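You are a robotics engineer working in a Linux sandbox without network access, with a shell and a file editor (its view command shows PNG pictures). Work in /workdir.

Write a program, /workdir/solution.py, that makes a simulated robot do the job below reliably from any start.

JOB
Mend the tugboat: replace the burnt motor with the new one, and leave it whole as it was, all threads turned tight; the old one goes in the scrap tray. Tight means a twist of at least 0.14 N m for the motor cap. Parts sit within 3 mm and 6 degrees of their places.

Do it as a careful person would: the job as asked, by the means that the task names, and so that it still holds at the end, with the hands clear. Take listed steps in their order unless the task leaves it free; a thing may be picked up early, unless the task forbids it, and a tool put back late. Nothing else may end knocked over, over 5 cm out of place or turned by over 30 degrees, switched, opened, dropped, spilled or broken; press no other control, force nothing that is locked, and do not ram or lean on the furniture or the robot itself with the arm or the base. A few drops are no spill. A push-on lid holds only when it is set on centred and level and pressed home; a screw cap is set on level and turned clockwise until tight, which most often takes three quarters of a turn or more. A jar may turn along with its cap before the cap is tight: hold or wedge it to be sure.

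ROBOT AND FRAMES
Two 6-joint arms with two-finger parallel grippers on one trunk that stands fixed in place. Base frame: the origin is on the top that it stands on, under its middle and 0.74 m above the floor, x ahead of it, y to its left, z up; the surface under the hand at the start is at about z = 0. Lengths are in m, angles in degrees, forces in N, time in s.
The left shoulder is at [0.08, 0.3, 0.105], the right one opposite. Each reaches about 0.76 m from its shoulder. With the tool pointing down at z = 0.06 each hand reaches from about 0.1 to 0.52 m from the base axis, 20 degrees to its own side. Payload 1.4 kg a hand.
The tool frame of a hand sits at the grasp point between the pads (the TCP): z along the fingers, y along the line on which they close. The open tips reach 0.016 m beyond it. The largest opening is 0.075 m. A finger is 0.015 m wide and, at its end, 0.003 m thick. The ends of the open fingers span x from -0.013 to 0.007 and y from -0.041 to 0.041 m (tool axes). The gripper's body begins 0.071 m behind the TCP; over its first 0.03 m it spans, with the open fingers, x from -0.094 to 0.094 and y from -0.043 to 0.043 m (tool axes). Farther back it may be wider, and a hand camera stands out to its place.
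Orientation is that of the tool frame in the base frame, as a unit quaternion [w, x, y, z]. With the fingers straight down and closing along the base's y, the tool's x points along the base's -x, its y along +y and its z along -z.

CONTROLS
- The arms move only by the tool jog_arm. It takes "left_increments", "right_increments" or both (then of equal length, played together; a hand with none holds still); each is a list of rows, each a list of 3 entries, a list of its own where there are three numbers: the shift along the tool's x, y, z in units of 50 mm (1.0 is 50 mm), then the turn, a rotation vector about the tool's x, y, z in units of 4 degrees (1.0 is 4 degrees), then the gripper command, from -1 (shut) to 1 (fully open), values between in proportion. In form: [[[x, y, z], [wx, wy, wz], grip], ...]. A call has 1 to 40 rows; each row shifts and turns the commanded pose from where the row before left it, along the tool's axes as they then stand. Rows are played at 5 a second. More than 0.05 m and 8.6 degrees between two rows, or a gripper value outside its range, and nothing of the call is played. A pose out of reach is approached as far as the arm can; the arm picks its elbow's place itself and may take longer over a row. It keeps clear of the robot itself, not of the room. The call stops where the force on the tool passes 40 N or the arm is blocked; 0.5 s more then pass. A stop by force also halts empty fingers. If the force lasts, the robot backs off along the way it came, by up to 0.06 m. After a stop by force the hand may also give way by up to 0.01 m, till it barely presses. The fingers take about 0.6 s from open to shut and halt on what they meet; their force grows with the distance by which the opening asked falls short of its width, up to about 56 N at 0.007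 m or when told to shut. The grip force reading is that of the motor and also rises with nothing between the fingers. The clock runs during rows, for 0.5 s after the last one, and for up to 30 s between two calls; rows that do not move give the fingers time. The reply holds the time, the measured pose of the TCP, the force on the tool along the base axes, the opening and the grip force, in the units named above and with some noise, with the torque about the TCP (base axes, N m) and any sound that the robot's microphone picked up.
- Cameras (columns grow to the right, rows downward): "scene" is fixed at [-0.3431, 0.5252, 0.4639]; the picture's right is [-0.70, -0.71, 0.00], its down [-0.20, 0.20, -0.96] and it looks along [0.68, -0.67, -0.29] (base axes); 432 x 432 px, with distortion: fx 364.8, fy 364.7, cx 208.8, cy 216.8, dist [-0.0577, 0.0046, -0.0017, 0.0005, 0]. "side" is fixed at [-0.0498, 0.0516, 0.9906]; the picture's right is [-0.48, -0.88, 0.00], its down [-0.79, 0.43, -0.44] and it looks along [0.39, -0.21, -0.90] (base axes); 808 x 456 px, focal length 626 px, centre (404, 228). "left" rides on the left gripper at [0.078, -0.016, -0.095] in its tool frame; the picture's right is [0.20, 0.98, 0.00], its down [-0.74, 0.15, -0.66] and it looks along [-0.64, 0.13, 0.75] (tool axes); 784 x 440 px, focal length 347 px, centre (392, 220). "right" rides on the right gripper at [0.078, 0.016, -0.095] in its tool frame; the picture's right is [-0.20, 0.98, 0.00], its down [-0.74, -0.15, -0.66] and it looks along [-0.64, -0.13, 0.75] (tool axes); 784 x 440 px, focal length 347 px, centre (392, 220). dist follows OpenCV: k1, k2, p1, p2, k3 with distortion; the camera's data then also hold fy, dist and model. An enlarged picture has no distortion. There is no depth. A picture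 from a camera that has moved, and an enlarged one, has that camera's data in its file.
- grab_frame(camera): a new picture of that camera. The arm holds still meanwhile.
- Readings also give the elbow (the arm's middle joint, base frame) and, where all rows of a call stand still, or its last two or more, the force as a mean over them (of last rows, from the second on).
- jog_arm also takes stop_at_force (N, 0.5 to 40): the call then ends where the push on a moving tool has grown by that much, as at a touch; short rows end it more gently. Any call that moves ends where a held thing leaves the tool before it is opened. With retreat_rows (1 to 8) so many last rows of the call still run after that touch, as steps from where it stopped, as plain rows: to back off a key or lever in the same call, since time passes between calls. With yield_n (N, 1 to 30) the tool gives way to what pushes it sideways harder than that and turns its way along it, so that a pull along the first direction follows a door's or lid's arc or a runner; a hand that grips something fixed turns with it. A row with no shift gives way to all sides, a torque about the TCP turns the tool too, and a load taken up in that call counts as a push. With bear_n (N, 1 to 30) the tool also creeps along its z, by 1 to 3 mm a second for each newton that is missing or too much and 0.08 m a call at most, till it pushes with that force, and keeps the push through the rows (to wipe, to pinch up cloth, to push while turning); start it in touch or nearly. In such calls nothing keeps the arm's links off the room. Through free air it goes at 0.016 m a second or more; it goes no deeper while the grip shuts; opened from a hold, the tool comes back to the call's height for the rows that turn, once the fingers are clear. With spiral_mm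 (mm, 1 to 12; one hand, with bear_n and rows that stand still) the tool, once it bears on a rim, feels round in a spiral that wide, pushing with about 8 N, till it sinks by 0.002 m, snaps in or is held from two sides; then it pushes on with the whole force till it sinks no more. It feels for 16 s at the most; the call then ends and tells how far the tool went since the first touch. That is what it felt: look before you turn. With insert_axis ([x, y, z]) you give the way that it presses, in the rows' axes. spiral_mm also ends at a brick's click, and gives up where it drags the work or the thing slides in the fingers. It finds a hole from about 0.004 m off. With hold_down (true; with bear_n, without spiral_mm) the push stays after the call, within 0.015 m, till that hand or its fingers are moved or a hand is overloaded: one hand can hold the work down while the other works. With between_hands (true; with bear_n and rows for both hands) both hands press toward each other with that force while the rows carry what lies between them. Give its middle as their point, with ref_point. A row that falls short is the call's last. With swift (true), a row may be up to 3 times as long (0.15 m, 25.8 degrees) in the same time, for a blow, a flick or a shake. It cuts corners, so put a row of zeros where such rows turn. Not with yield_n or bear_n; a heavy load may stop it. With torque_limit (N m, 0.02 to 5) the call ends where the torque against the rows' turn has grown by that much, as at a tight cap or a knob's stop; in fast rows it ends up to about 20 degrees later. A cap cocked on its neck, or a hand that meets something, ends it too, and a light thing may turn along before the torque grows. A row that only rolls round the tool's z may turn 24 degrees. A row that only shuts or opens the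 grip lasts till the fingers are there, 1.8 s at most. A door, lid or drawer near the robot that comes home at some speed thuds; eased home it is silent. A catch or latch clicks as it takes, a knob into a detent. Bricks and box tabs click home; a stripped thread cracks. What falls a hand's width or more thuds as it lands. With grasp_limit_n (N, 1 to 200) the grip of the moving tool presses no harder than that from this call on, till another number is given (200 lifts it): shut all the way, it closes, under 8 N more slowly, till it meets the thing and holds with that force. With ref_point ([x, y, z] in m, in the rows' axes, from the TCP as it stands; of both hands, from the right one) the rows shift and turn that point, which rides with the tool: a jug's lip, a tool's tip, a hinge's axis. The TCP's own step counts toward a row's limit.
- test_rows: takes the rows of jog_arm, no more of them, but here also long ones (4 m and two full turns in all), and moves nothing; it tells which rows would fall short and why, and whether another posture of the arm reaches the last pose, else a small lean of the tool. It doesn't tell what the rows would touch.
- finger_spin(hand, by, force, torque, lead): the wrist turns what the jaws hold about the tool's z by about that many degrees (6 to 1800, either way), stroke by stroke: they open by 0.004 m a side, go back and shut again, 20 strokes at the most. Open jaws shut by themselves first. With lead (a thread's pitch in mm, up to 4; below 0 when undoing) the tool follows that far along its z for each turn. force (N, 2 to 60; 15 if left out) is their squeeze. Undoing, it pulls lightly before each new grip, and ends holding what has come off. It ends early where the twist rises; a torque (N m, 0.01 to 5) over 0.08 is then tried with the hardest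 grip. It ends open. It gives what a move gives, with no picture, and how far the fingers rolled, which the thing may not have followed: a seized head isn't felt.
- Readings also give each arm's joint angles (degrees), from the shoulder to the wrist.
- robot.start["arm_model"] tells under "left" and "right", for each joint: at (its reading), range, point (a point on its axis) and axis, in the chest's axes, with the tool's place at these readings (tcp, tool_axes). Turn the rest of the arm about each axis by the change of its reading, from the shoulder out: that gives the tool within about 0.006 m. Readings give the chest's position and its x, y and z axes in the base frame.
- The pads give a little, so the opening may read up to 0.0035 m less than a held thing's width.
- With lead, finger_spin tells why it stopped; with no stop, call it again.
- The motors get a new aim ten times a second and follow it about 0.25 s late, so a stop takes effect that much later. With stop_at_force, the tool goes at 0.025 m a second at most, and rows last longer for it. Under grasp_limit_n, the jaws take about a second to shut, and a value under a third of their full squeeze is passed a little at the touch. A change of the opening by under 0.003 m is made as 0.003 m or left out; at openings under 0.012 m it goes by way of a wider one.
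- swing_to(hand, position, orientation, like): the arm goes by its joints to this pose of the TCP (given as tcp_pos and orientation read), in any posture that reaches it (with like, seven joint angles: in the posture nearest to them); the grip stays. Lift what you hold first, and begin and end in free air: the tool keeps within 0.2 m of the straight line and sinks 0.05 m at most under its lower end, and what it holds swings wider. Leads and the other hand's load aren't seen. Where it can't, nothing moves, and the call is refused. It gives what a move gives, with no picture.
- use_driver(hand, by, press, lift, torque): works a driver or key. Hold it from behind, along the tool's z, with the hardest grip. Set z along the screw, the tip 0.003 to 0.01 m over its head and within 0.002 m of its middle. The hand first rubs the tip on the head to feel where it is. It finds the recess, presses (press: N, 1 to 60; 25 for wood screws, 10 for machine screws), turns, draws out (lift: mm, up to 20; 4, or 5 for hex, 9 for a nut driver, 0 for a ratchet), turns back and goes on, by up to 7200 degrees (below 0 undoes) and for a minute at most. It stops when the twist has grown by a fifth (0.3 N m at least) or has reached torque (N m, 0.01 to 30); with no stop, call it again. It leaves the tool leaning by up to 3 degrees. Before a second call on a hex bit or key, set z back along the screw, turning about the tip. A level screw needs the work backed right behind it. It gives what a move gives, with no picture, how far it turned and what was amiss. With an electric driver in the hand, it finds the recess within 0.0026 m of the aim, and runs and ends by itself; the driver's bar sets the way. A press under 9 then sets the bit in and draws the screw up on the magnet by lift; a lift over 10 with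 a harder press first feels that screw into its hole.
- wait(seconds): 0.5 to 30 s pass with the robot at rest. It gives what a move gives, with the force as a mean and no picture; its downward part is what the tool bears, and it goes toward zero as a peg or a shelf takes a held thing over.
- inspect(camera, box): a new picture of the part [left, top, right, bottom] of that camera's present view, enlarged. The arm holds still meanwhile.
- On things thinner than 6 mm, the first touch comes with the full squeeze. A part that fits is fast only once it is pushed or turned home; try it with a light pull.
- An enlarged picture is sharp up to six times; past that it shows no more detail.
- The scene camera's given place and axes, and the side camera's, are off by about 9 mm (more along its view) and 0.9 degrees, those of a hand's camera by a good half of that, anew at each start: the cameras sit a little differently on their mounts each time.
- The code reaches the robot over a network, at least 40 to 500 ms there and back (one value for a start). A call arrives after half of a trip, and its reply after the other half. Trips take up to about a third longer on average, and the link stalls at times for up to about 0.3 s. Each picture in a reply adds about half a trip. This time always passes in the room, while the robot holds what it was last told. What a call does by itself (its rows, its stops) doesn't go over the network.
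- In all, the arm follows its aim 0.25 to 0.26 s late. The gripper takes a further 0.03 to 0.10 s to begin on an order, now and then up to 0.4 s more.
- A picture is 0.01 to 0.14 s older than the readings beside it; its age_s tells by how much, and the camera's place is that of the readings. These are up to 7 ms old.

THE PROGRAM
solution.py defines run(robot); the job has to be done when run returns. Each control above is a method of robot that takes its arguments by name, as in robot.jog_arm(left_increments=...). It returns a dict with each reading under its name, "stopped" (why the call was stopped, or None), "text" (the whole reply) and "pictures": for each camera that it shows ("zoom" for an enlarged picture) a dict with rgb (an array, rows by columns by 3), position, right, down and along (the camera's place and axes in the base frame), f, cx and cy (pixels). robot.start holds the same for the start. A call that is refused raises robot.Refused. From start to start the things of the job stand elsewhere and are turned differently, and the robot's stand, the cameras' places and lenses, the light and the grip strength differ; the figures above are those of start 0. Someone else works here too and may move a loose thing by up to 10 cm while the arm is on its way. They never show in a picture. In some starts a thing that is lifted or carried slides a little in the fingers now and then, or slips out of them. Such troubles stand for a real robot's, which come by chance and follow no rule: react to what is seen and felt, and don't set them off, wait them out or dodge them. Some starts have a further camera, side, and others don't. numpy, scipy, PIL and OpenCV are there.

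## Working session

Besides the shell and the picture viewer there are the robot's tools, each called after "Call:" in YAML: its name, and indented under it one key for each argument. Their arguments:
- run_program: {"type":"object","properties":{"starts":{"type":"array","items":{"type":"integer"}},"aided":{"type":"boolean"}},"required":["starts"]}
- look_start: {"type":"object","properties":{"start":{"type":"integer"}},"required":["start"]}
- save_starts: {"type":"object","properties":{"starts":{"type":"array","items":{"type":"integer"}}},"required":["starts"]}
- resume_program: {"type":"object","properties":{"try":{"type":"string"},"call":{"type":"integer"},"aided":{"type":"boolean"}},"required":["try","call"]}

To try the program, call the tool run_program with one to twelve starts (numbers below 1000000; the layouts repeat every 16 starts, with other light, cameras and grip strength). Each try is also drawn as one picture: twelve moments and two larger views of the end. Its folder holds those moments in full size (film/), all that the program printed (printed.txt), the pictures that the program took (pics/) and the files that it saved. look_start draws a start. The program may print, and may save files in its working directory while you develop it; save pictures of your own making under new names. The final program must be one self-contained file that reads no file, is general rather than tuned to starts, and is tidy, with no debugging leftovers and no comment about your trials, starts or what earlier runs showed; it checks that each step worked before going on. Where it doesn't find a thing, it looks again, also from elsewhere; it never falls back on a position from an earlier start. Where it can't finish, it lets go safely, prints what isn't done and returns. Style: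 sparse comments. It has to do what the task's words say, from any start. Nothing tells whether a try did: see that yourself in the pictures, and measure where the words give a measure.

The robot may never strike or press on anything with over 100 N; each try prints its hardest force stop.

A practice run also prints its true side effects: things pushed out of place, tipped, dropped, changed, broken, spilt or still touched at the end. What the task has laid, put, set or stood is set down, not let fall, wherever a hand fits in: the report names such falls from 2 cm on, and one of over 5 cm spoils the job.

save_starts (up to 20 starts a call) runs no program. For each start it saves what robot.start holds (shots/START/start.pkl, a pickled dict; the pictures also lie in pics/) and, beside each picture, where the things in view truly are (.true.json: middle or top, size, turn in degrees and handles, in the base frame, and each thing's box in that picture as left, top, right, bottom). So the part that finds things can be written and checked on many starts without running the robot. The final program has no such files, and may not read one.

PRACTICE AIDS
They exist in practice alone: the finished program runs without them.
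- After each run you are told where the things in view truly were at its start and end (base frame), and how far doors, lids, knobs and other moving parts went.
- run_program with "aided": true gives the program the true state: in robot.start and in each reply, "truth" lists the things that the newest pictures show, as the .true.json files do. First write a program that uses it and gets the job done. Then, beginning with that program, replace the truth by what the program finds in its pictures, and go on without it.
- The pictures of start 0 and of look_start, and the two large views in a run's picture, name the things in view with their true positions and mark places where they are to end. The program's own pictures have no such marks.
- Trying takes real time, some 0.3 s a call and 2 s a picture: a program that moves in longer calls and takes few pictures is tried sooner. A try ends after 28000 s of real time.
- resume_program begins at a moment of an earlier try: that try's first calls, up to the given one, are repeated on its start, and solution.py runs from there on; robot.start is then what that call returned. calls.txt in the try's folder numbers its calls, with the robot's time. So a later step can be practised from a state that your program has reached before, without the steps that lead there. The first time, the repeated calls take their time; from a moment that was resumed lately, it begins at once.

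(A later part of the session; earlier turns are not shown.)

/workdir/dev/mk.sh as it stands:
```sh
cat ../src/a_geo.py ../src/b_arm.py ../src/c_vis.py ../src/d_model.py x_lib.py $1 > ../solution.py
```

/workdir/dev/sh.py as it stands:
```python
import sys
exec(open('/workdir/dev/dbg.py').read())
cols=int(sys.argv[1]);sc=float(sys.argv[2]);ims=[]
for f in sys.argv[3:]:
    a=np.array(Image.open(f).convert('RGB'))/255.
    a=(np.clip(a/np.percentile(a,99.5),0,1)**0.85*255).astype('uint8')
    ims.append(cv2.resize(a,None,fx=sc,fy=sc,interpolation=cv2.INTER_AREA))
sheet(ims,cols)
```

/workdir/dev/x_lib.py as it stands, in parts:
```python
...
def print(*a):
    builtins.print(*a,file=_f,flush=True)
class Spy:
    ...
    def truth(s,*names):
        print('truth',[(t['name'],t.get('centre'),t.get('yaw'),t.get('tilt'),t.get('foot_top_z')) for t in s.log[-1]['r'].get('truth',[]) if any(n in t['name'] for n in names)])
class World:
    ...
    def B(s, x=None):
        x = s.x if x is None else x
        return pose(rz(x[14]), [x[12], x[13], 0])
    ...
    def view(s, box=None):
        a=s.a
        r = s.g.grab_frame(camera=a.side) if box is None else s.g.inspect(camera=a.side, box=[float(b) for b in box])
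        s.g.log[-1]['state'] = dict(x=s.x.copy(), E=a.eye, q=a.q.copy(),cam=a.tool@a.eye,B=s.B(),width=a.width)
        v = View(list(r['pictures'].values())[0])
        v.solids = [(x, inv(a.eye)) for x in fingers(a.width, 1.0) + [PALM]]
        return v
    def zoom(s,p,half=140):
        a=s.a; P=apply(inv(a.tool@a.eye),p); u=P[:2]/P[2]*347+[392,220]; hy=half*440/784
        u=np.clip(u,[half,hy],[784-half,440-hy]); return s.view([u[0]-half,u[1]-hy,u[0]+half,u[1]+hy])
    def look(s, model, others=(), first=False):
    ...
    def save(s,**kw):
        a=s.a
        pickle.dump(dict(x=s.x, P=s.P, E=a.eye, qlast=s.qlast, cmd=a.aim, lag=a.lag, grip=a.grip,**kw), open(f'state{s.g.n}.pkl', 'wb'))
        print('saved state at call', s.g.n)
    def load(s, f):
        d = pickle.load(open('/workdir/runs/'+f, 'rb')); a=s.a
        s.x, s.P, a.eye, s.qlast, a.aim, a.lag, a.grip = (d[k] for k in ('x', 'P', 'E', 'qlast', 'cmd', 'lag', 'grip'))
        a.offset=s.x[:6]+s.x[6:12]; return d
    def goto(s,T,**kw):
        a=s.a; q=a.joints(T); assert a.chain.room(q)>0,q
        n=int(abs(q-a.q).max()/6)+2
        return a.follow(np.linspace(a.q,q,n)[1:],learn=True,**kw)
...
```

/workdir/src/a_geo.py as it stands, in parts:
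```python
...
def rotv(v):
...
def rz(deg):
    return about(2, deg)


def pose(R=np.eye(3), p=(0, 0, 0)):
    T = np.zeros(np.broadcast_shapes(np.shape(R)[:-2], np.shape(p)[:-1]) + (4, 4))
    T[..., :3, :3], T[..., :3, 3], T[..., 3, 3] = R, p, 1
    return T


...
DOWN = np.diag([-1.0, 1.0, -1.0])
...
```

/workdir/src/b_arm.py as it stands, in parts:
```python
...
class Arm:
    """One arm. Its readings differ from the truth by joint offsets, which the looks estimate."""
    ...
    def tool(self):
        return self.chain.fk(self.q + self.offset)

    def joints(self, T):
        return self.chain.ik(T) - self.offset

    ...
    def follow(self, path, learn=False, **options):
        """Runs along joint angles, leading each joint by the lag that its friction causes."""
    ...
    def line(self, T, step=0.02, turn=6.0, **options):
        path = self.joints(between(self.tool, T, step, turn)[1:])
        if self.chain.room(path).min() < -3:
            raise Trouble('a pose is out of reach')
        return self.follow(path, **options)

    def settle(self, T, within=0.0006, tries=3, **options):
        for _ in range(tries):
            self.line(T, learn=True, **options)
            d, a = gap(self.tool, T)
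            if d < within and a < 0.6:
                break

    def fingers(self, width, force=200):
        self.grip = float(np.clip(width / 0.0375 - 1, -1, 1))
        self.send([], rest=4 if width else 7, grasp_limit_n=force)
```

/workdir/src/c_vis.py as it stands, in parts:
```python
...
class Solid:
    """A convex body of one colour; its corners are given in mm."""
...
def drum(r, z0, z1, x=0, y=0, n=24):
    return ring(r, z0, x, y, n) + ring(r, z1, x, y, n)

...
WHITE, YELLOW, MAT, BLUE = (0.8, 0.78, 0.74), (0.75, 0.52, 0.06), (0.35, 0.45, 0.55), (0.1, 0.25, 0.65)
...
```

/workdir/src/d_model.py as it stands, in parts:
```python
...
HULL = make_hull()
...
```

```bash
cd /workdir; cut -c1-200 runs/013_start1/out.txt; ls runs/013_start1/pics | grep png
```

```text
1  r t 123.5 p [ 295.9 -108.1   78.7] F [5.  5.4 1.3] M [-0.04  0.12 -0.03] w 0.0601 0.1 
2  r t 132.3 p [ 300.  -110.4   80.4] F [7.1 5.  2.9] M [-0.02  0.13  0.06] w 0.0601 0.0 
3  r t 133.3 p [ 300.4 -110.3   80.3] F [5.8 4.2 1.7] M [0.   0.11 0.05] w 0.0601 0.1 
look 0.83 227 innov [ 2.1 -0.8  0.1] tool in boat [ 3.5  2.7 78.9] z axis [ 0.38 -0.43]
cap 0.72 [  0.31   0.42   1.68   9.67 -11.29   0.  ]
truth [('motor cap', [0.297, -0.11, 0.072], 109.0, 0, [0.057, 0.086])]
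5  r t 135.2 p [ 298.7 -108.6   80. ] F [6.8 2.1 2. ] M [-0.16  0.05  0.06] w 0.0601 0.0 
6  r t 136.6 p [ 297.4 -107.9   79.5] F [-5.4 -4.  -1.7] M [-0.04 -0.12  0.05] w 0.0601 0.1 
7  r t 138.0 p [ 297.9 -107.8   78.6] F [-6.8 -5.3 -3.4] M [-0.05 -0.16  0.05] w 0.0601 0.0 
8  r t 141.0 p [ 298.  -107.6   79.1] F [-4.4 -4.4  0.2] M [ 0.15 -0.08  0.02] w 0.038 24.4 
9  r t 143.8 p [ 297.4 -105.6   78.8] F [-5.1 -3.  -1.1] M [-0.4   0.17 -0.11] w 0.038 24.9 
10  r t 145.7 p [ 298.6 -105.8   79. ] F [ 0.4  0.4 -0.2] M [ 0.09 -0.08 -0.04] w 0.038 24.8 stopped in row 4 (right hand): the force on the tool changed by as much as was asked; the commanded pose no
look 0.81 349 innov [ 1.4 -0.5 -0.1] tool in boat [-0.1  3.5 78.6] z axis [0.41 0.03]
cap 0.79 [0.15 0.09 0.88 0.85 1.98 0.  ]
truth [('motor cap', [0.297, -0.11, 0.072], 158.0, 0, [0.057, 0.086])]
12  r t 149.1 p [ 295.  -103.4   79.8] F [7.  3.2 0.4] M [ 0.24 -0.09 -0.11] w 0.038 25.4 
13  r t 150.9 p [ 296.4 -103.5   79.1] F [ 0.3 -0.8 -0.9] M [ 0.1  -0.06 -0.01] w 0.038 24.8 stopped in row 3 (right hand): the force on the tool changed by as much as was asked; the commanded pose no
look 0.88 323 innov [-0.3  1.2 -0.6] tool in boat [-2.7  2.  78.9] z axis [0.7  0.45]
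cap 0.6 [ 0.22 -1.25  2.97 -4.06 12.25 -0.  ]
truth [('motor cap', [0.297, -0.11, 0.072], -151.0, 0, [0.058, 0.087])]
15  r t 154.3 p [ 293.6 -102.6   79.9] F [4.2 3.1 0.1] M [ 0.23 -0.5  -0.14] w 0.038 24.8 
16  r t 156.1 p [ 294.3 -103.7   79.5] F [0.3 0.2 0.1] M [ 0.11 -0.09 -0.04] w 0.038 25.0 stopped in row 3 (right hand): the force on the tool changed by as much as was asked; the commanded pose now l
look 0.97 233 innov [-1.1  1.1 -0.8] tool in boat [-3.5 -0.7 78.9] z axis [-0.17  0.24]
cap 0.78 [0.76 0.08 2.87 0.91 7.13 0.  ]
truth [('motor cap', [0.297, -0.11, 0.072], -101.0, 0, [0.058, 0.087])]
18  r t 159.4 p [ 293.9 -106.1   80.8] F [3.9 5.7 0.5] M [ 0.34 -0.07 -0.12] w 0.038 24.9 
19  r t 161.0 p [ 293.1 -105.6   80.3] F [-0.3  0.1  0.1] M [ 0.1  -0.11  0.04] w 0.038 24.5 stopped in row 3 (right hand): the force on the tool changed by as much as was asked; the commanded pose no
look 0.82 318 innov [-1.6 -0.3  0.3] tool in boat [-1.4 -3.  79.4] z axis [-0.44  0.5 ]
cap 0.75 [ 1.04  1.04  4.05 -6.55  3.52 -0.  ]
truth [('motor cap', [0.297, -0.11, 0.073], -51.0, 0, [0.058, 0.087])]
21  r t 163.4 p [ 293.2 -105.7   80.4] F [-0.3  0.8  0.3] M [ 0.01 -0.05 -0.03] w 0.0601 0.1 
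22  r t 172.2 p [ 298.3 -107.6   82.5] F [6.2 5.  2.3] M [-0.03  0.15  0.09] w 0.0601 0.0 
23  r t 173.1 p [ 298.8 -107.3   82.5] F [4.8 4.  0.6] M [-0.01  0.16  0.08] w 0.0601 0.0 
look 0.83 224 innov [ 0.6 -0.6  0.1] tool in boat [ 0.3  0.9 81. ] z axis [ 0.18 -0.45]
cap 0.76 [  0.53   0.19   3.17  10.34 -21.09   0.  ]
truth [('motor cap', [0.297, -0.11, 0.073], -51.0, 0, [0.058, 0.087])]
25  r t 175.1 p [ 297.9 -107.2   81.1] F [6.3 5.4 2.3] M [-0.14  0.06  0.05] w 0.0601 0.1 
26  r t 178.2 p [ 298.1 -107.    81.1] F [6.4 4.4 1.5] M [-0.17  0.1   0.03] w 0.0383 25.2 
27  r t 181.0 p [ 295.3 -105.3   80. ] F [-6.4 -5.6  0. ] M [ 0.03 -0.11 -0.11] w 0.0383 24.7 
28  r t 183.0 p [ 296.6 -106.6   80.1] F [-0.4  0.3  0.4] M [ 0.05  0.02 -0.01] w 0.0383 24.2 stopped in row 4 (right hand): the force on the tool changed by as much as was asked; the commanded pose n
look 0.8 352 innov [ 1.4 -0.1  0.1] tool in boat [-0.1  1.1 79.8] z axis [-0.4  -0.18]
cap 0.7 [ 0.49 -0.24  2.21  0.09 -0.14 -0.  ]
truth [('motor cap', [0.297, -0.11, 0.073], -2.0, 0, [0.059, 0.088])]
30  r t 186.3 p [ 294.1 -105.4   80.7] F [7.  3.5 1.9] M [ 0.21 -0.07 -0.11] w 0.0383 24.5 
31  r t 188.1 p [ 294.9 -105.8   80.1] F [ 1.3 -1.1 -0.3] M [ 0.09  0.04 -0.02] w 0.0383 24.7 stopped in row 2 (right hand): the force on the tool changed by as much as was asked; the commanded pose n
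look 0.89 320 innov [ 0.2  0.7 -0.5] tool in boat [-0.8  0.4 80.1] z axis [0.53 0.11]
cap 0.52 [ 0.41 -0.48  4.12 -2.08  7.19  0.  ]
truth [('motor cap', [0.297, -0.11, 0.073], 48.0, 0, [0.059, 0.088])]
33  r t 191.4 p [ 294.  -104.7   80.8] F [5.9 2.9 1.7] M [ 0.19 -0.22 -0.11] w 0.0383 24.5 
34  r t 193.1 p [ 294.7 -106.    80.6] F [-0.5 -0.1  0.1] M [ 0.03 -0.11  0.01] w 0.0383 24.8 stopped in row 3 (right hand): the force on the tool changed by as much as was asked; the commanded pose n
look 0.95 222 innov [-1.1  0.6 -0.9] tool in boat [-1.1 -0.3 80. ] z axis [ 0.12 -0.02]
cap 0.52 [ 0.44 -0.08  3.27 -1.55  2.41  0.  ]
truth [('motor cap', [0.297, -0.11, 0.074], 98.0, 0, [0.059, 0.088])]
36  r t 196.4 p [ 295.1 -106.2   81.6] F [5.2 4.4 2. ] M [ 0.04  0.04 -0.09] w 0.0383 25.4 
37  r t 198.1 p [ 295.1 -106.6   81.4] F [-0.4  0.5 -0.3] M [-0.16  0.09 -0.01] w 0.0383 25.1 stopped in row 3 (right hand): the force on the tool changed by as much as was asked; the commanded pose n
look 0.82 321 innov [-1.3 -0.3  0.3] tool in boat [-0.2 -0.9 80.5] z axis [-0.16  0.61]
cap 0.5 [ 0.99  0.91  5.03 -6.93  3.64 -0.  ]
truth [('motor cap', [0.297, -0.11, 0.074], 148.0, 0, [0.059, 0.088])]
saved state at call 38
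39  r t 200.3 p [ 294.9 -106.3   81.4] F [ 0.   1.1 -0.7] M [-0.1   0.03 -0.05] w 0.0383 24.8 stopped in row 3 (right hand): the force on the tool changed by as much as was asked; the commanded pose n
look 0.83 323 innov [ 0.1 -0.3 -0. ] tool in boat [-0.2 -0.9 80.4] z axis [-0.18  0.63]
cap 0.49 [ 0.61  0.84  4.6  -3.    4.21  0.  ]
truth [('motor cap', [0.297, -0.11, 0.074], 148.0, 0, [0.059, 0.088])]
42  r t 203.2 p [ 295.2 -106.7   81.4] F [ 0.8  0.3 -0.2] M [-0.02  0.05  0.01] w 0.0383 24.5 stopped in row 3 (right hand): the force on the tool changed by as much as was asked; the commanded pose n
look 0.83 322 innov [-0.3  0.3  0. ] tool in boat [-0.1 -0.9 80.5] z axis [-0.22  0.67]
cap 0.55 [ 0.85  0.72  4.72 -5.9   2.13 -0.  ]
truth [('motor cap', [0.297, -0.11, 0.074], 148.0, 0, [0.059, 0.088])]
45  r t 206.1 p [ 295.1 -106.7   81.4] F [ 0.5 -0.6  0.7] M [ 0.13 -0.13 -0.01] w 0.0383 24.8 stopped in row 3 (right hand): the force on the tool changed by as much as was asked; the commanded pose n
look 0.82 321 innov [ 0.1  0.  -0. ] tool in boat [-0.1 -0.9 80.4] z axis [-0.29  0.72]
cap 0.55 [ 0.95  0.61  4.77 -8.45  3.02  0.  ]
truth [('motor cap', [0.297, -0.11, 0.074], 148.0, 0, [0.059, 0.088])]
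saved state at call 47
114_right.png
120_right.png
128_right.png
132_right.png
135_right.png
139_right.png
144_right.png
150_right.png
153_right.png
157_right.png
160_right.png
162_right.png
163_zoom.png
165_right.png
167_zoom.png
169_right.png
170_zoom.png
```

```bash
cd /workdir/dev; cat > e9.py <<'EOF'
CAP=[Solid(drum(19.3,56,84,n=36),BLUE)]
def main(g):
    a = Arm(g,'right'); w = World(g, a, [0.297, -0.11, -90]); w.load('013_start1/state47.pkl')
    G = lambda z, yaw=0: pose(rz(yaw) @ DOWN, w.B()[:3,3]+[0, 0, z])
    yaw=150; z=0.0805
    def pull():
        a.line(G(z+0.010,yaw),step=0.005); w.look(HULL); g.truth('cap')
        if a.tool[2,3]>z+0.005: return True
        a.line(G(z,yaw),step=0.005)
    off=pull()
    for stroke in range(4):
        if off: break
        g.verbose=False
        a.fingers(0.06)
        a.follow(a.joints(G(z,np.linspace(145,-50,20))),learn=True)
        w.look(HULL); a.settle(G(z,-50))
        a.fingers(0,25)
        for yaw in range(0,151,50):
            z+=0.0003
            g.verbose=False
            a.follow(a.joints(G(z,np.linspace(yaw-45,yaw,8)))); g.verbose=True
            off=pull()
            if off: break
    w.save()
    if not off: return
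    for z in (0.1,0.115,0.135):
        a.line(G(z,yaw),step=0.005); w.look(HULL); w.zoom(w.B()[:3,3]+[0,0,0.07])
    w.save()
EOF
sh mk.sh e9.py; wc -l ../runs/013_start1/calls.txt
```

```text
135 ../runs/013_start1/calls.txt
```

Call:
resume_program:
  try: "013_start1"
  call: 135
  aided: true

```text
start 1: the program ran to its end; ended at 340 s after 75 calls; force stops 0; side effects: tug cap is still touched; picture: runs/014_start1/film.png
truly, at the start (base frame, m): new motor middle [0.138, -0.001, 0.012], turned -52.0 degrees; boat cabin middle [0.297, -0.11, 0.08], turned -90.0 degrees; scrap tray top [0.194, -0.107, 0.004], turned 93.0 degrees; push pin middle [0.357, 0.281, 0.017], turned -90.0 degrees; push pin middle [0.357, 0.335, 0.017], turned -90.0 degrees; drive link middle [0.324, 0.282, 0.017], turned -90.0 degrees; link stand middle [0.337, 0.308, 0.009], turned -90.0 degrees; drive link middle [0.324, 0.336, 0.017], turned -90.0 degrees; drive motor middle [0.244, 0.28, 0.008], turned -94.0 degrees; drive motor middle [0.244, 0.34, 0.008], turned -84.0 degrees; leaflet middle [0.531, 0.48, 0.133], turned -90.0 degrees; drive cover middle [0.167, 0.33, 0.006], turned -94.0 degrees; drive cover middle [0.167, 0.24, 0.006], turned -87.0 degrees; scrap tray middle [0.194, -0.107, 0.011], turned 93.0 degrees; leaflet middle [0.516, -0.015, 0.133], turned -92.0 degrees; motor stand middle [0.177, 0.05, 0.006], turned -90.0 degrees
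truly, at the end (base frame, m): new motor middle [0.138, -0.001, 0.012], turned -52.0 degrees; motor cap middle [0.297, -0.11, 0.132], turned -73.0 degrees; boat cabin middle [0.201, -0.244, 0.036], turned -90.0 degrees; burnt motor middle [0.297, -0.11, 0.063], turned -90.0 degrees; scrap tray top [0.194, -0.107, 0.004], turned 93.0 degrees; push pin middle [0.357, 0.281, 0.017], turned -90.0 degrees; push pin middle [0.357, 0.335, 0.017], turned -90.0 degrees; drive link middle [0.324, 0.282, 0.017], turned -90.0 degrees; link stand middle [0.337, 0.308, 0.009], turned -90.0 degrees; drive link middle [0.324, 0.336, 0.017], turned -90.0 degrees; scrap tray middle [0.194, -0.107, 0.011], turned 93.0 degrees; drive motor middle [0.244, 0.28, 0.008], turned -94.0 degrees; drive motor middle [0.244, 0.34, 0.008], turned -84.0 degrees; leaflet middle [0.531, 0.48, 0.133], turned -90.0 degrees; leaflet middle [0.516, -0.015, 0.133], turned -92.0 degrees; motor stand middle [0.177, 0.05, 0.006], turned -90.0 degrees
```

```bash
cd /workdir; cut -c1-200 runs/014_start1/out.txt; ls runs/014_start1/pics | grep png | tail -6;  python3 dev/sh.py 2 1 $(ls runs/014_start1/pics/*.png | tail -6)
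```

```text
1  r t 209.0 p [ 294.  -106.9   82. ] F [ -2.   -6.8 -12.1] M [ 0.32 -0.19  0.05] w 0.0383 25.0 
look 0.82 319 innov [ 1.1  0.4 -0.5] tool in boat [-0.3 -0.8 80.6] z axis [-0.51  0.34]
truth [('motor cap', [0.297, -0.11, 0.074], 148.0, 0, [0.059, 0.088])]
3  r t 210.9 p [ 294.6 -105.7   81.7] F [4.  0.6 1.4] M [0.22 0.17 0.05] w 0.0383 24.4 
look 0.85 227 innov [-1.1 -1.3  0.8] tool in boat [ 1.5 -1.4 80.5] z axis [-0.25 -0.77]
13  r t 235.2 p [ 295.6 -107.9   81.8] F [ -6.9  -2.4 -12.7] M [ 0.13 -0.08 -0.15] w 0.038 24.9 
look 0.79 349 innov [ 1.7  1.7 -1.2] tool in boat [-0.   0.2 80.5] z axis [-0.31 -0.07]
truth [('motor cap', [0.297, -0.11, 0.074], -163.0, 0, [0.06, 0.089])]
15  r t 237.1 p [ 295.5 -105.7   81.3] F [7.6 4.4 0.9] M [-0.13  0.14 -0.12] w 0.038 25.1 
17  r t 241.7 p [ 294.8 -108.3   81.9] F [ -7.8  -5.5 -13.4] M [ 0.16 -0.06 -0.07] w 0.038 25.3 
look 0.89 325 innov [-0.1  1.4 -0.5] tool in boat [-0.2 -0.2 80.8] z axis [ 0.23 -0.05]
truth [('motor cap', [0.297, -0.11, 0.074], -112.0, 0, [0.06, 0.089])]
19  r t 243.6 p [ 294.4 -107.7   80.9] F [-7.1 -4.4 -1. ] M [-0.04 -0.42 -0.09] w 0.038 24.7 
21  r t 248.1 p [ 295.  -108.8   82.3] F [ -3.5  -2.6 -12.9] M [ 0.08 -0.48 -0.11] w 0.038 25.5 
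look 0.94 222 innov [-0.5  0.7 -0.7] tool in boat [-0.2 -0.1 80.8] z axis [-0.2  -0.22]
truth [('motor cap', [0.297, -0.11, 0.075], -62.0, 0, [0.06, 0.089])]
23  r t 250.0 p [ 295.8 -107.5   81.7] F [5.2 6.9 1.3] M [-0.12 -0.04 -0.08] w 0.038 25.4 
25  r t 254.6 p [ 295.4 -108.1   83. ] F [ -2.8  -3.2 -12.1] M [ 0.11 -0.39 -0.1 ] w 0.038 25.6 
look 0.82 318 innov [-0.8 -1.2  0.1] tool in boat [ 0.3  0.  81.2] z axis [-0.51  0.41]
truth [('motor cap', [0.297, -0.11, 0.075], -12.0, 0, [0.06, 0.09])]
27  r t 256.5 p [ 295.1 -106.9   82.9] F [ 4.1 -0.4 -4.7] M [0.09 0.03 0.08] w 0.038 24.9 
look 0.84 223 innov [-0.7 -1.5  1.3] tool in boat [ 0.8 -0.4 84.3] z axis [-0.31 -0.24]
37  r t 280.4 p [ 296.1 -107.9   83.5] F [ -8.6  -3.9 -10.7] M [ 0.04  0.02 -0.07] w 0.0383 24.7 
look 0.79 346 innov [ 1.8  1.3 -0.8] tool in boat [-0.1  0.6 82.4] z axis [-0.29 -0.04]
truth [('motor cap', [0.297, -0.11, 0.075], 38.0, 0, [0.061, 0.09])]
39  r t 282.4 p [ 296.1 -105.6   82.9] F [5.4 3.4 1.4] M [-0.31  0.25 -0.09] w 0.0383 25.3 
41  r t 286.8 p [ 295.3 -108.    83.6] F [ -9.1  -5.3 -11.3] M [ 0.15 -0.25 -0.07] w 0.0383 24.8 
look 0.88 322 innov [-0.1  1.4 -0.5] tool in boat [-0.4  0.1 82.7] z axis [ 0.25 -0.03]
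truth [('motor cap', [0.297, -0.11, 0.076], 88.0, 0, [0.061, 0.09])]
43  r t 288.7 p [ 294.7 -107.4   82.5] F [-7.5 -4.  -0.5] M [-0.04 -0.45 -0.14] w 0.0383 24.5 
45  r t 293.0 p [ 294.6 -108.2   84.1] F [-4.9 -3.2 -8.8] M [-0.04 -0.36 -0.1 ] w 0.0383 25.3 
look 0.95 222 innov [ 0.1  0.5 -0.8] tool in boat [-0.5 -0.2 82.8] z axis [-0.1   0.01]
truth [('motor cap', [0.297, -0.11, 0.076], 139.0, 0, [0.061, 0.09])]
47  r t 294.9 p [ 295.8 -107.4   83.7] F [3.4 6.9 1.6] M [-0.1  -0.03 -0.08] w 0.0383 25.4 
49  r t 299.5 p [ 294.5 -107.4   85.1] F [ 0.1 -1.4 -8.2] M [ 0.13 -0.23 -0.12] w 0.0383 25.1 
look 0.82 319 innov [-0.4 -1.2 -0.2] tool in boat [-0.  -0.3 83.3] z axis [-0.7   0.21]
truth [('motor cap', [0.297, -0.11, 0.076], -171.0, 0, [0.062, 0.091])]
51  r t 301.4 p [ 295.3 -106.2   84.9] F [6.9 4.1 2.7] M [-0.05  0.36  0.03] w 0.0383 24.9 
look 0.83 223 innov [-1.9 -1.1  1.3] tool in boat [ 0.7 -0.8 84.7] z axis [-0.16 -0.31]
61  r t 325.1 p [ 296.5 -108.    82.8] F [ -7.4  -2.5 -15.9] M [ 0.26 -0.2  -0.1 ] w 0.0383 24.9 
look 0.79 345 innov [ 2.   1.4 -1.1] tool in boat [-0.1  1.  81.3] z axis [-0.37 -0.18]
truth [('motor cap', [0.297, -0.11, 0.076], -123.0, 0, [0.062, 0.091])]
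63  r t 327.1 p [ 295.2 -106.8   82. ] F [7.2 5.6 0.2] M [ 0.01  0.02 -0.06] w 0.0383 24.5 
65  r t 331.6 p [ 294.9 -108.8   93.1] F [-1.4  0.2 -4. ] M [ 0.12 -0.07 -0.05] w 0.0383 24.7 
look 0.87 324 innov [-0.2  0.6 -0.1] tool in boat [ 0.7 -0.3 92.3] z axis [ 0.01 -0.28]
truth [('motor cap', [0.296, -0.111, 0.087], -73.0, 0, [0.073, 0.102])]
saved state at call 66
67  r t 333.7 p [ 294.9 -108.5  101.4] F [-2.5  0.1 -5. ] M [ 0.01 -0.17 -0.05] w 0.0383 24.8 
look 0.86 324 innov [ 0.2 -0.1  0.1] tool in boat [  0.5  -0.  100.6] z axis [-0.01 -0.28]
70  r t 336.5 p [ 295.1 -108.7  116. ] F [-1.3  0.3 -5.3] M [-0.01 -0.15 -0.04] w 0.0383 24.7 
look 0.82 300 innov [-0.3  0.   0.3] tool in boat [  0.7  -0.  115.5] z axis [-0.1 -0.3]
73  r t 339.4 p [ 295.  -107.9  136.9] F [-1.9 -1.3 -4.7] M [ 0.   -0.2  -0.01] w 0.0383 25.0 
look 0.81 267 innov [-0.   0.3  0.6] tool in boat [ -0.4  -0.1 136.9] z axis [-0.04  0.15]
saved state at call 75
247_right.png
248_zoom.png
250_right.png
251_zoom.png
253_right.png
254_zoom.png
```

View /tmp/a.png

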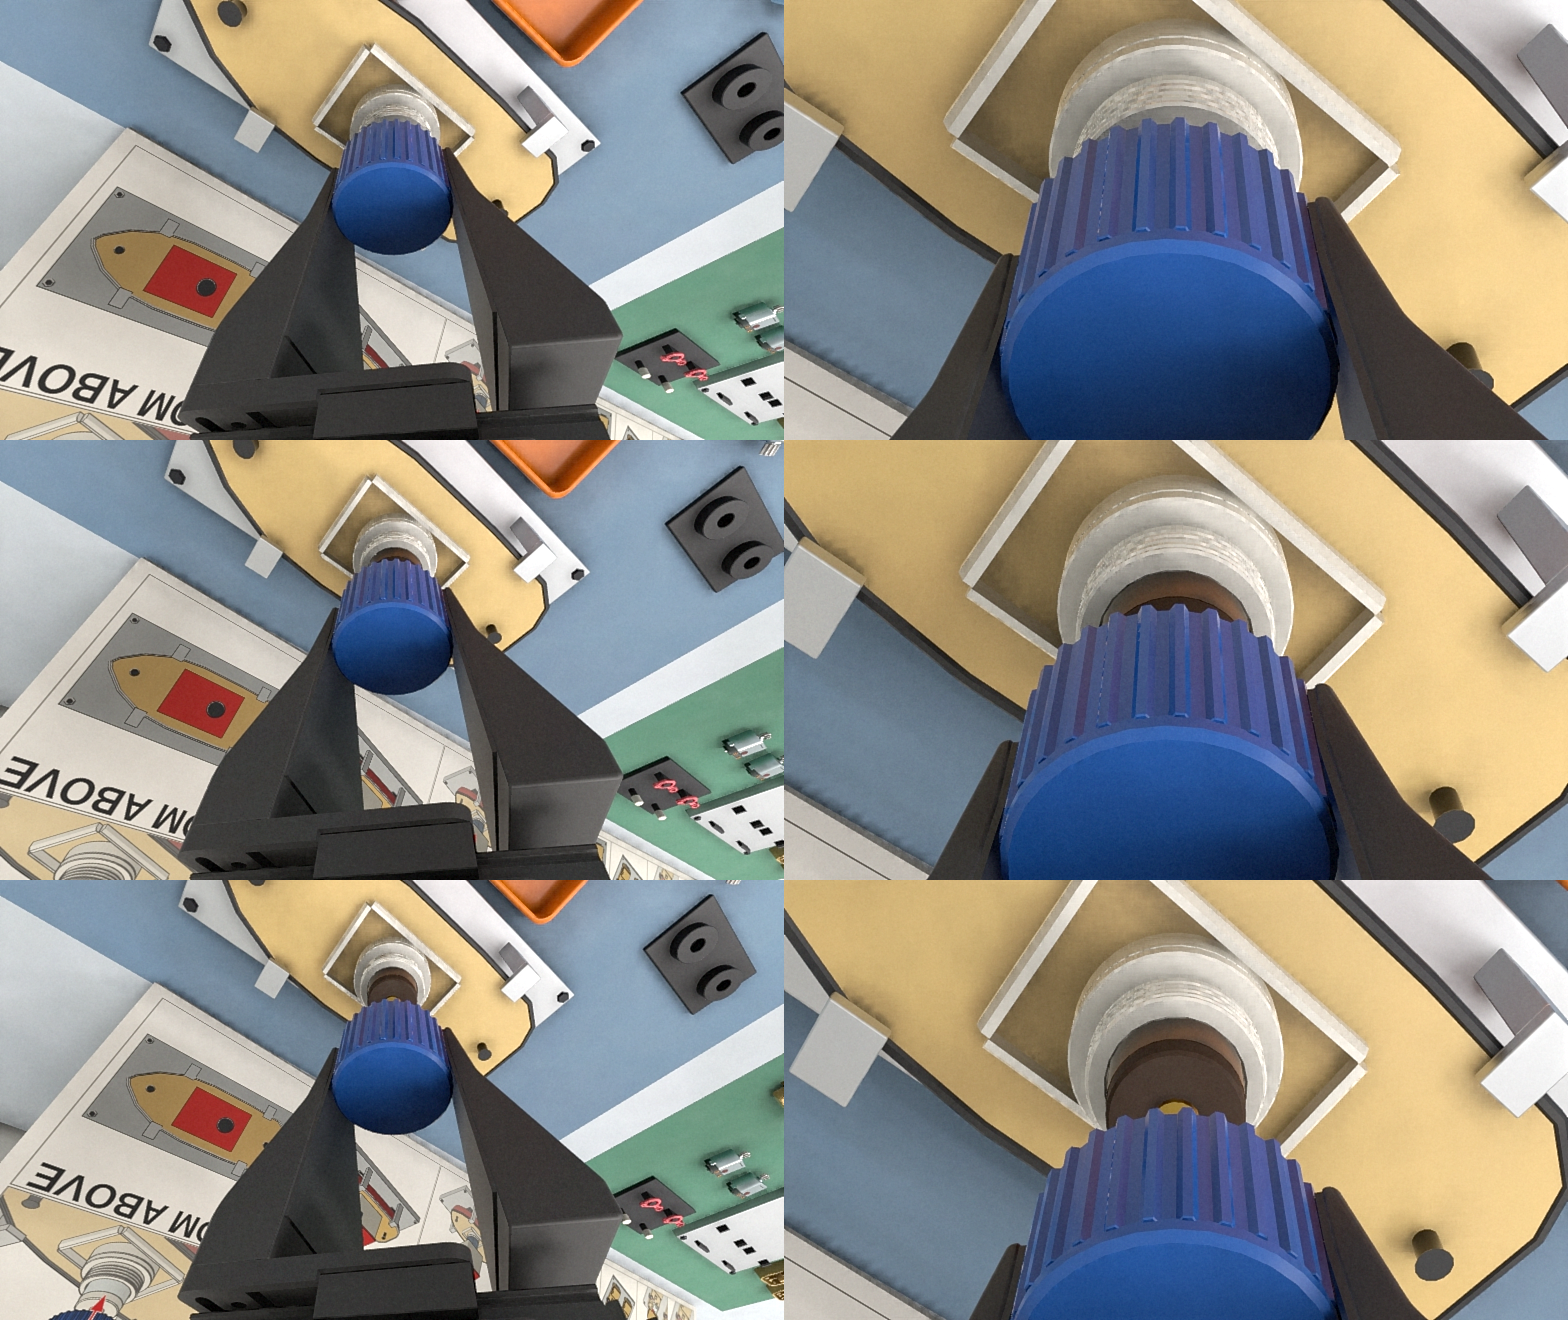

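```bash
cd /workdir/dev; cat > e10.py <<'EOF'
def lean(p,deg):
    az=np.arctan2(p[1]+0.3,p[0]-0.06); return rotv(np.radians(deg)*np.array([np.sin(az),-np.cos(az),0]))
def main(g):
    a = Arm(g,'right'); w = World(g, a, [0.297, -0.11, -90]); w.load('014_start1/state75.pkl')
    G = lambda z, yaw=0: pose(rz(yaw) @ DOWN, w.B()[:3,3]+[0, 0, z])
    D = lambda x,y,z,yaw=0: pose(rz(yaw) @ DOWN, [x,y,z])
    w.goto(D(0.29,-0.28,0.13,60)); a.line(D(0.29,-0.28,0.035,60)); a.line(D(0.29,-0.28,0.012,60),step=0.004,stop_at_force=5); print(a.tool[:3,3])
    a.fingers(0.075); a.line(D(0.29,-0.28,0.07,60)); w.view(); w.zoom([0.29,-0.28,0.015]); g.truth('cap'); a.line(D(0.29,-0.28,0.13,60))
    def views():
        for yaw,l,p in [(90,0,[0.297,-0.16,0.13]),(30,0,[0.297,-0.11,0.105]),(0,25,[0.30,-0.105,0.11]),(-50,0,[0.28,-0.08,0.12])]:
            w.goto(pose(lean(p,l)@rz(yaw)@DOWN,p)); w.look(HULL); w.zoom(w.B()[:3,3]+[0,0,0.062],100)
    views(); g.truth('motor')
    a.fingers(0.045)
    w.goto(G(0.11,30)); w.look(HULL); a.settle(G(0.086,30)); w.look(HULL); a.settle(G(0.086,30)); w.save()
    a.fingers(0,25); w.look(HULL); w.zoom(w.B()[:3,3]+[0,0,0.07],100)
    for z in (0.092,0.098,0.106,0.125):
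        a.line(G(z,30),step=0.004); w.look(HULL); g.truth('burnt')
    w.zoom(w.B()[:3,3]+[0,0,0.09],100); w.save()
    w.goto(D(0.194,-0.107,0.125,50)); a.line(D(0.194,-0.107,0.055,50)); w.view(); a.line(D(0.194,-0.107,0.03,50),step=0.004,stop_at_force=5)
    a.fingers(0.045); a.line(D(0.194,-0.107,0.125,50)); w.view(); g.truth('burnt'); a.fingers(0.075)
    views(); w.save()
EOF
sh mk.sh e10.py; wc -l ../runs/014_start1/calls.txt
```

```text
210 ../runs/014_start1/calls.txt
```

Call:
resume_program:
  try: "014_start1"
  call: 210
  aided: true

```text
start 1: the program ran to its end; ended at 425 s after 62 calls; force stops 0; side effects: none; picture: runs/015_start1/film.png
truly, at the start (base frame, m): new motor middle [0.138, -0.001, 0.012], turned -52.0 degrees; boat cabin middle [0.297, -0.11, 0.08], turned -90.0 degrees; scrap tray top [0.194, -0.107, 0.004], turned 93.0 degrees; push pin middle [0.357, 0.281, 0.017], turned -90.0 degrees; push pin middle [0.357, 0.335, 0.017], turned -90.0 degrees; drive link middle [0.324, 0.282, 0.017], turned -90.0 degrees; link stand middle [0.337, 0.308, 0.009], turned -90.0 degrees; drive link middle [0.324, 0.336, 0.017], turned -90.0 degrees; drive motor middle [0.244, 0.28, 0.008], turned -94.0 degrees; drive motor middle [0.244, 0.34, 0.008], turned -84.0 degrees; leaflet middle [0.531, 0.48, 0.133], turned -90.0 degrees; drive cover middle [0.167, 0.33, 0.006], turned -94.0 degrees; drive cover middle [0.167, 0.24, 0.006], turned -87.0 degrees; scrap tray middle [0.194, -0.107, 0.011], turned 93.0 degrees; leaflet middle [0.516, -0.015, 0.133], turned -92.0 degrees; motor stand middle [0.177, 0.05, 0.006], turned -90.0 degrees
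truly, at the end (base frame, m): new motor middle [0.138, -0.001, 0.012], turned -52.0 degrees; motor cap middle [0.29, -0.282, 0.015], turned -62.0 degrees; boat cabin middle [0.201, -0.244, 0.036], turned -90.0 degrees; burnt motor middle [0.197, -0.11, 0.022], turned -70.0 degrees; scrap tray top [0.194, -0.107, 0.004], turned 93.0 degrees; push pin middle [0.357, 0.281, 0.017], turned -90.0 degrees; push pin middle [0.357, 0.335, 0.017], turned -90.0 degrees; drive link middle [0.324, 0.282, 0.017], turned -90.0 degrees; link stand middle [0.337, 0.308, 0.009], turned -90.0 degrees; drive link middle [0.324, 0.336, 0.017], turned -90.0 degrees; scrap tray middle [0.194, -0.107, 0.011], turned 93.0 degrees; drive motor middle [0.244, 0.28, 0.008], turned -94.0 degrees; drive motor middle [0.244, 0.34, 0.008], turned -84.0 degrees; motor stand middle [0.177, 0.05, 0.006], turned -90.0 degrees; leaflet middle [0.531, 0.48, 0.133], turned -90.0 degrees; leaflet middle [0.516, -0.015, 0.133], turned -92.0 degrees
```

```bash
cd /workdir; cut -c1-170 runs/015_start1/out.txt; python3 dev/sh.py 3 0.7 $(ls runs/015_start1/pics/*zoom.png | tail -12)
```

```text
1  r t 342.9 p [ 294.7 -280.7  130. ] F [7.  2.6 3.1] M [-0.04  0.13 -0.03] w 0.0383 25.1 
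2  r t 345.1 p [ 290.6 -279.6   32.6] F [ 0.4 -0.4  3.1] M [-0.11  0.1  -0.08] w 0.0383 24.7 
3  r t 347.3 p [ 289.2 -280.9   18.4] F [-0.1 -0.2  1.4] M [ 0.04 -0.19 -0.01] w 0.0383 24.6 stopped in row 7 (right hand): the force on the tool changed by as much as wa
[ 0.29 -0.28  0.02]
4  r t 349.1 p [ 289.1 -280.8   18.5] F [-0.4  1.2 -0.3] M [-0.01  0.04  0.  ] w 0.0749 0.0 
5  r t 350.9 p [ 292.1 -279.5   70.1] F [-0.6 -0.5 -3.6] M [-0.11 -0.12  0.1 ] w 0.0749 0.1 
truth [('motor cap', [0.29, -0.282, 0.015], -62.0, 0, [0.0, 0.029])]
8  r t 353.5 p [ 292.1 -278.6  130.9] F [-0.4 -0.7 -4.8] M [-0.09 -0.18  0.05] w 0.0749 0.1 
9  r t 355.7 p [ 297.9 -157.1  127.6] F [-6.5 -4.2 -4.7] M [ 0.11 -0.05 -0.05] w 0.0749 0.0 
look 0.94 277 innov [-1.   0.3 -0.1] tool in boat [ 48.6   2.8 128.1] z axis [-0.61  0.51]
12  r t 359.8 p [ 302.1 -106.7  106.2] F [-7.8 -5.7 -3.4] M [0.01 0.1  0.08] w 0.0749 0.0 
look 0.95 367 innov [-0.5 -1.6  0.8] tool in boat [ -0.9   5.5 106.7] z axis [0.05 0.76]
15  r t 362.9 p [ 301.9 -104.6  111.5] F [5.6 3.9 3.1] M [-0.17  0.06  0.02] w 0.0749 0.0 
look 0.87 279 innov [-0.3 -1.5 -0.8] tool in boat [ -1.8   4.7 108.6] z axis [18.62 15.16]
18  r t 366.9 p [285.9 -76.6 120.5] F [-5.6 -4.1 -3.9] M [ 0.14 -0.04  0.08] w 0.0749 0.1 
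look 0.97 279 innov [2.2 0.5 0.1] tool in boat [-29.5  -9.9 118.9] z axis [0.15 0.64]
truth [('new motor', [0.138, -0.001, 0.012], -52.0, 90, [-0.005, 0.028]), ('motor cap', [0.29, -0.282, 0.015], -62.0, 0, [0.0, 0.029]), ('burnt motor', [0.297, -0.11, 0.0
21  r t 369.6 p [286.  -76.3 120.8] F [-6.7 -4.6 -4. ] M [ 0.1  -0.08  0.05] w 0.0449 0.1 
22  r t 373.6 p [ 294.2 -107.3  110.4] F [-5.9 -5.6 -4.2] M [ 0.12 -0.02 -0.07] w 0.0449 0.1 
look 0.98 397 innov [1.  0.2 0.3] tool in boat [  0.6  -0.1 110.7] z axis [-0.17  0.11]
24  r t 375.7 p [ 293.  -106.9   82.8] F [ 2.4 -0.2  3.5] M [0.   0.14 0.07] w 0.0449 0.0 
25  r t 377.1 p [ 295.3 -106.2   87.5] F [ 0.2  0.3 -4.4] M [ 0.15 -0.04 -0.08] w 0.0449 0.1 
26  r t 378.5 p [ 293.6 -107.    84.8] F [5.7 4.2 1.4] M [-0.03  0.19 -0.08] w 0.0449 0.0 
look 0.94 405 innov [-0.9 -1.1 -0.8] tool in boat [ 1.3 -1.6 84.4] z axis [-0.57 -0.39]
28  r t 380.4 p [ 295.3 -105.8   85.6] F [ 0.7  0.5 -3.5] M [-0.09  0.19 -0.06] w 0.0449 0.1 
29  r t 381.8 p [ 294.9 -106.3   86.8] F [ 1.  -0.5 -4.4] M [ 0.13 -0.01 -0.04] w 0.0449 0.1 
30  r t 383.1 p [ 294.3 -106.3   85.3] F [7.  4.5 3. ] M [-0.03  0.14  0.07] w 0.0449 0.0 
saved state at call 30
31  r t 386.3 p [ 294.6 -106.6   84.9] F [ 4.5  3.7 -0.6] M [-0.01  0.09 -0.02] w 0.0228 24.5 
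look 0.94 396 innov [0.  0.2 0.2] tool in boat [ 0.7 -0.5 84.6] z axis [ 0.08 -0.1 ]
34  r t 388.9 p [ 293.7 -106.3   91.3] F [-0.7 -2.7 -4.9] M [ 0.01 -0.13  0.06] w 0.0228 25.3 
look 0.92 393 innov [ 1.3 -0.  -0.3] tool in boat [ 0.4 -0.1 90.8] z axis [ 0.06 -0.08]
truth [('burnt motor', [0.297, -0.11, 0.069], -90.0, 1, [0.052, 0.087])]
36  r t 391.0 p [ 293.6 -106.2   95.7] F [-0.7 -0.6 -5.3] M [-0.01 -0.17  0.  ] w 0.0228 24.8 
look 0.93 388 innov [-0.1  0.1 -0.2] tool in boat [ 0.1 -0.3 95. ] z axis [-0.04 -0.1 ]
truth [('burnt motor', [0.297, -0.11, 0.074], -90.0, 1, [0.056, 0.091])]
38  r t 393.4 p [ 295.2 -106.5  104.8] F [ 0.6  1.4 -4.4] M [ 0.02 -0.13  0.05] w 0.0228 24.7 
look 0.91 363 innov [-0.6  1.4 -0. ] tool in boat [ -1.    0.7 104. ] z axis [0.17 0.16]
truth [('burnt motor', [0.298, -0.108, 0.083], -90.0, 1, [0.065, 0.101])]
40  r t 396.3 p [ 295.2 -107.2  124.3] F [-0.9 -0.5 -3.8] M [ 0.01 -0.19  0.03] w 0.0228 25.6 
look 0.9 341 innov [-0.3  0.5  0.2] tool in boat [ -0.8   0.5 123.7] z axis [0.25 0.22]
truth [('burnt motor', [0.298, -0.109, 0.102], -90.0, 1, [0.084, 0.12])]
saved state at call 42
43  r t 399.2 p [ 194.4 -102.2  127.2] F [3.7 4.2 2.8] M [-0.14  0.07 -0.09] w 0.0228 25.0 
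44  r t 401.2 p [ 194.7 -104.2   54.2] F [-1.   0.5  4.1] M [-0.06  0.18 -0.05] w 0.0228 25.0 
46  r t 403.7 p [ 193.1 -105.2   43.7] F [-0.8 -1.3  1.3] M [ 0.06 -0.16 -0.02] w 0.0228 24.7 stopped in row 7 (right hand): the force on the tool changed by as much as w
47  r t 405.5 p [ 193.9 -105.7   43.4] F [-1.3  1.   1.4] M [-0.05 -0.06 -0.05] w 0.0449 0.0 
48  r t 407.7 p [ 197.7 -104.1  123.6] F [-0.6  0.5 -5.1] M [ 0.13 -0.06 -0.06] w 0.0449 0.1 
truth [('burnt motor', [0.197, -0.11, 0.022], -70.0, 0, [0.004, 0.039])]
50  r t 409.9 p [ 197.9 -104.1  124.2] F [ 0.1  1.1 -3.6] M [ 0.1  -0.05 -0.05] w 0.0749 0.2 
51  r t 413.1 p [ 302.4 -159.2  127.1] F [-7.3 -3.3 -4.8] M [ 0.08 -0.13 -0.06] w 0.0749 0.0 
look 0.94 268 innov [-1.8  0.9  0.3] tool in boat [ 49.9   7.  127.8] z axis [ 0.14 -0.1 ]
54  r t 417.2 p [ 301.1 -108.8  105.5] F [-7.5 -4.2 -2.5] M [-0.14  0.05  0.1 ] w 0.0749 0.0 
look 0.96 385 innov [ 0.4 -2.7  0.5] tool in boat [  2.    5.1 106. ] z axis [-0.48 -0.21]
57  r t 420.4 p [ 305.6 -101.2  112.8] F [4.9 3.7 3.5] M [-0.16  0.06  0.02] w 0.0749 0.1 
look 0.92 296 innov [-0.8 -0.8 -0.6] tool in boat [ -5.1   8.3 109.8] z axis [18.21 15.01]
60  r t 424.3 p [287.  -77.1 121.1] F [-4.3 -4.8 -3. ] M [ 0.14 -0.04  0.07] w 0.0749 0.0 
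look 0.97 285 innov [2.3 0.6 0.1] tool in boat [-29.1  -8.7 119.5] z axis [-0.16  0.67]
saved state at call 62
```

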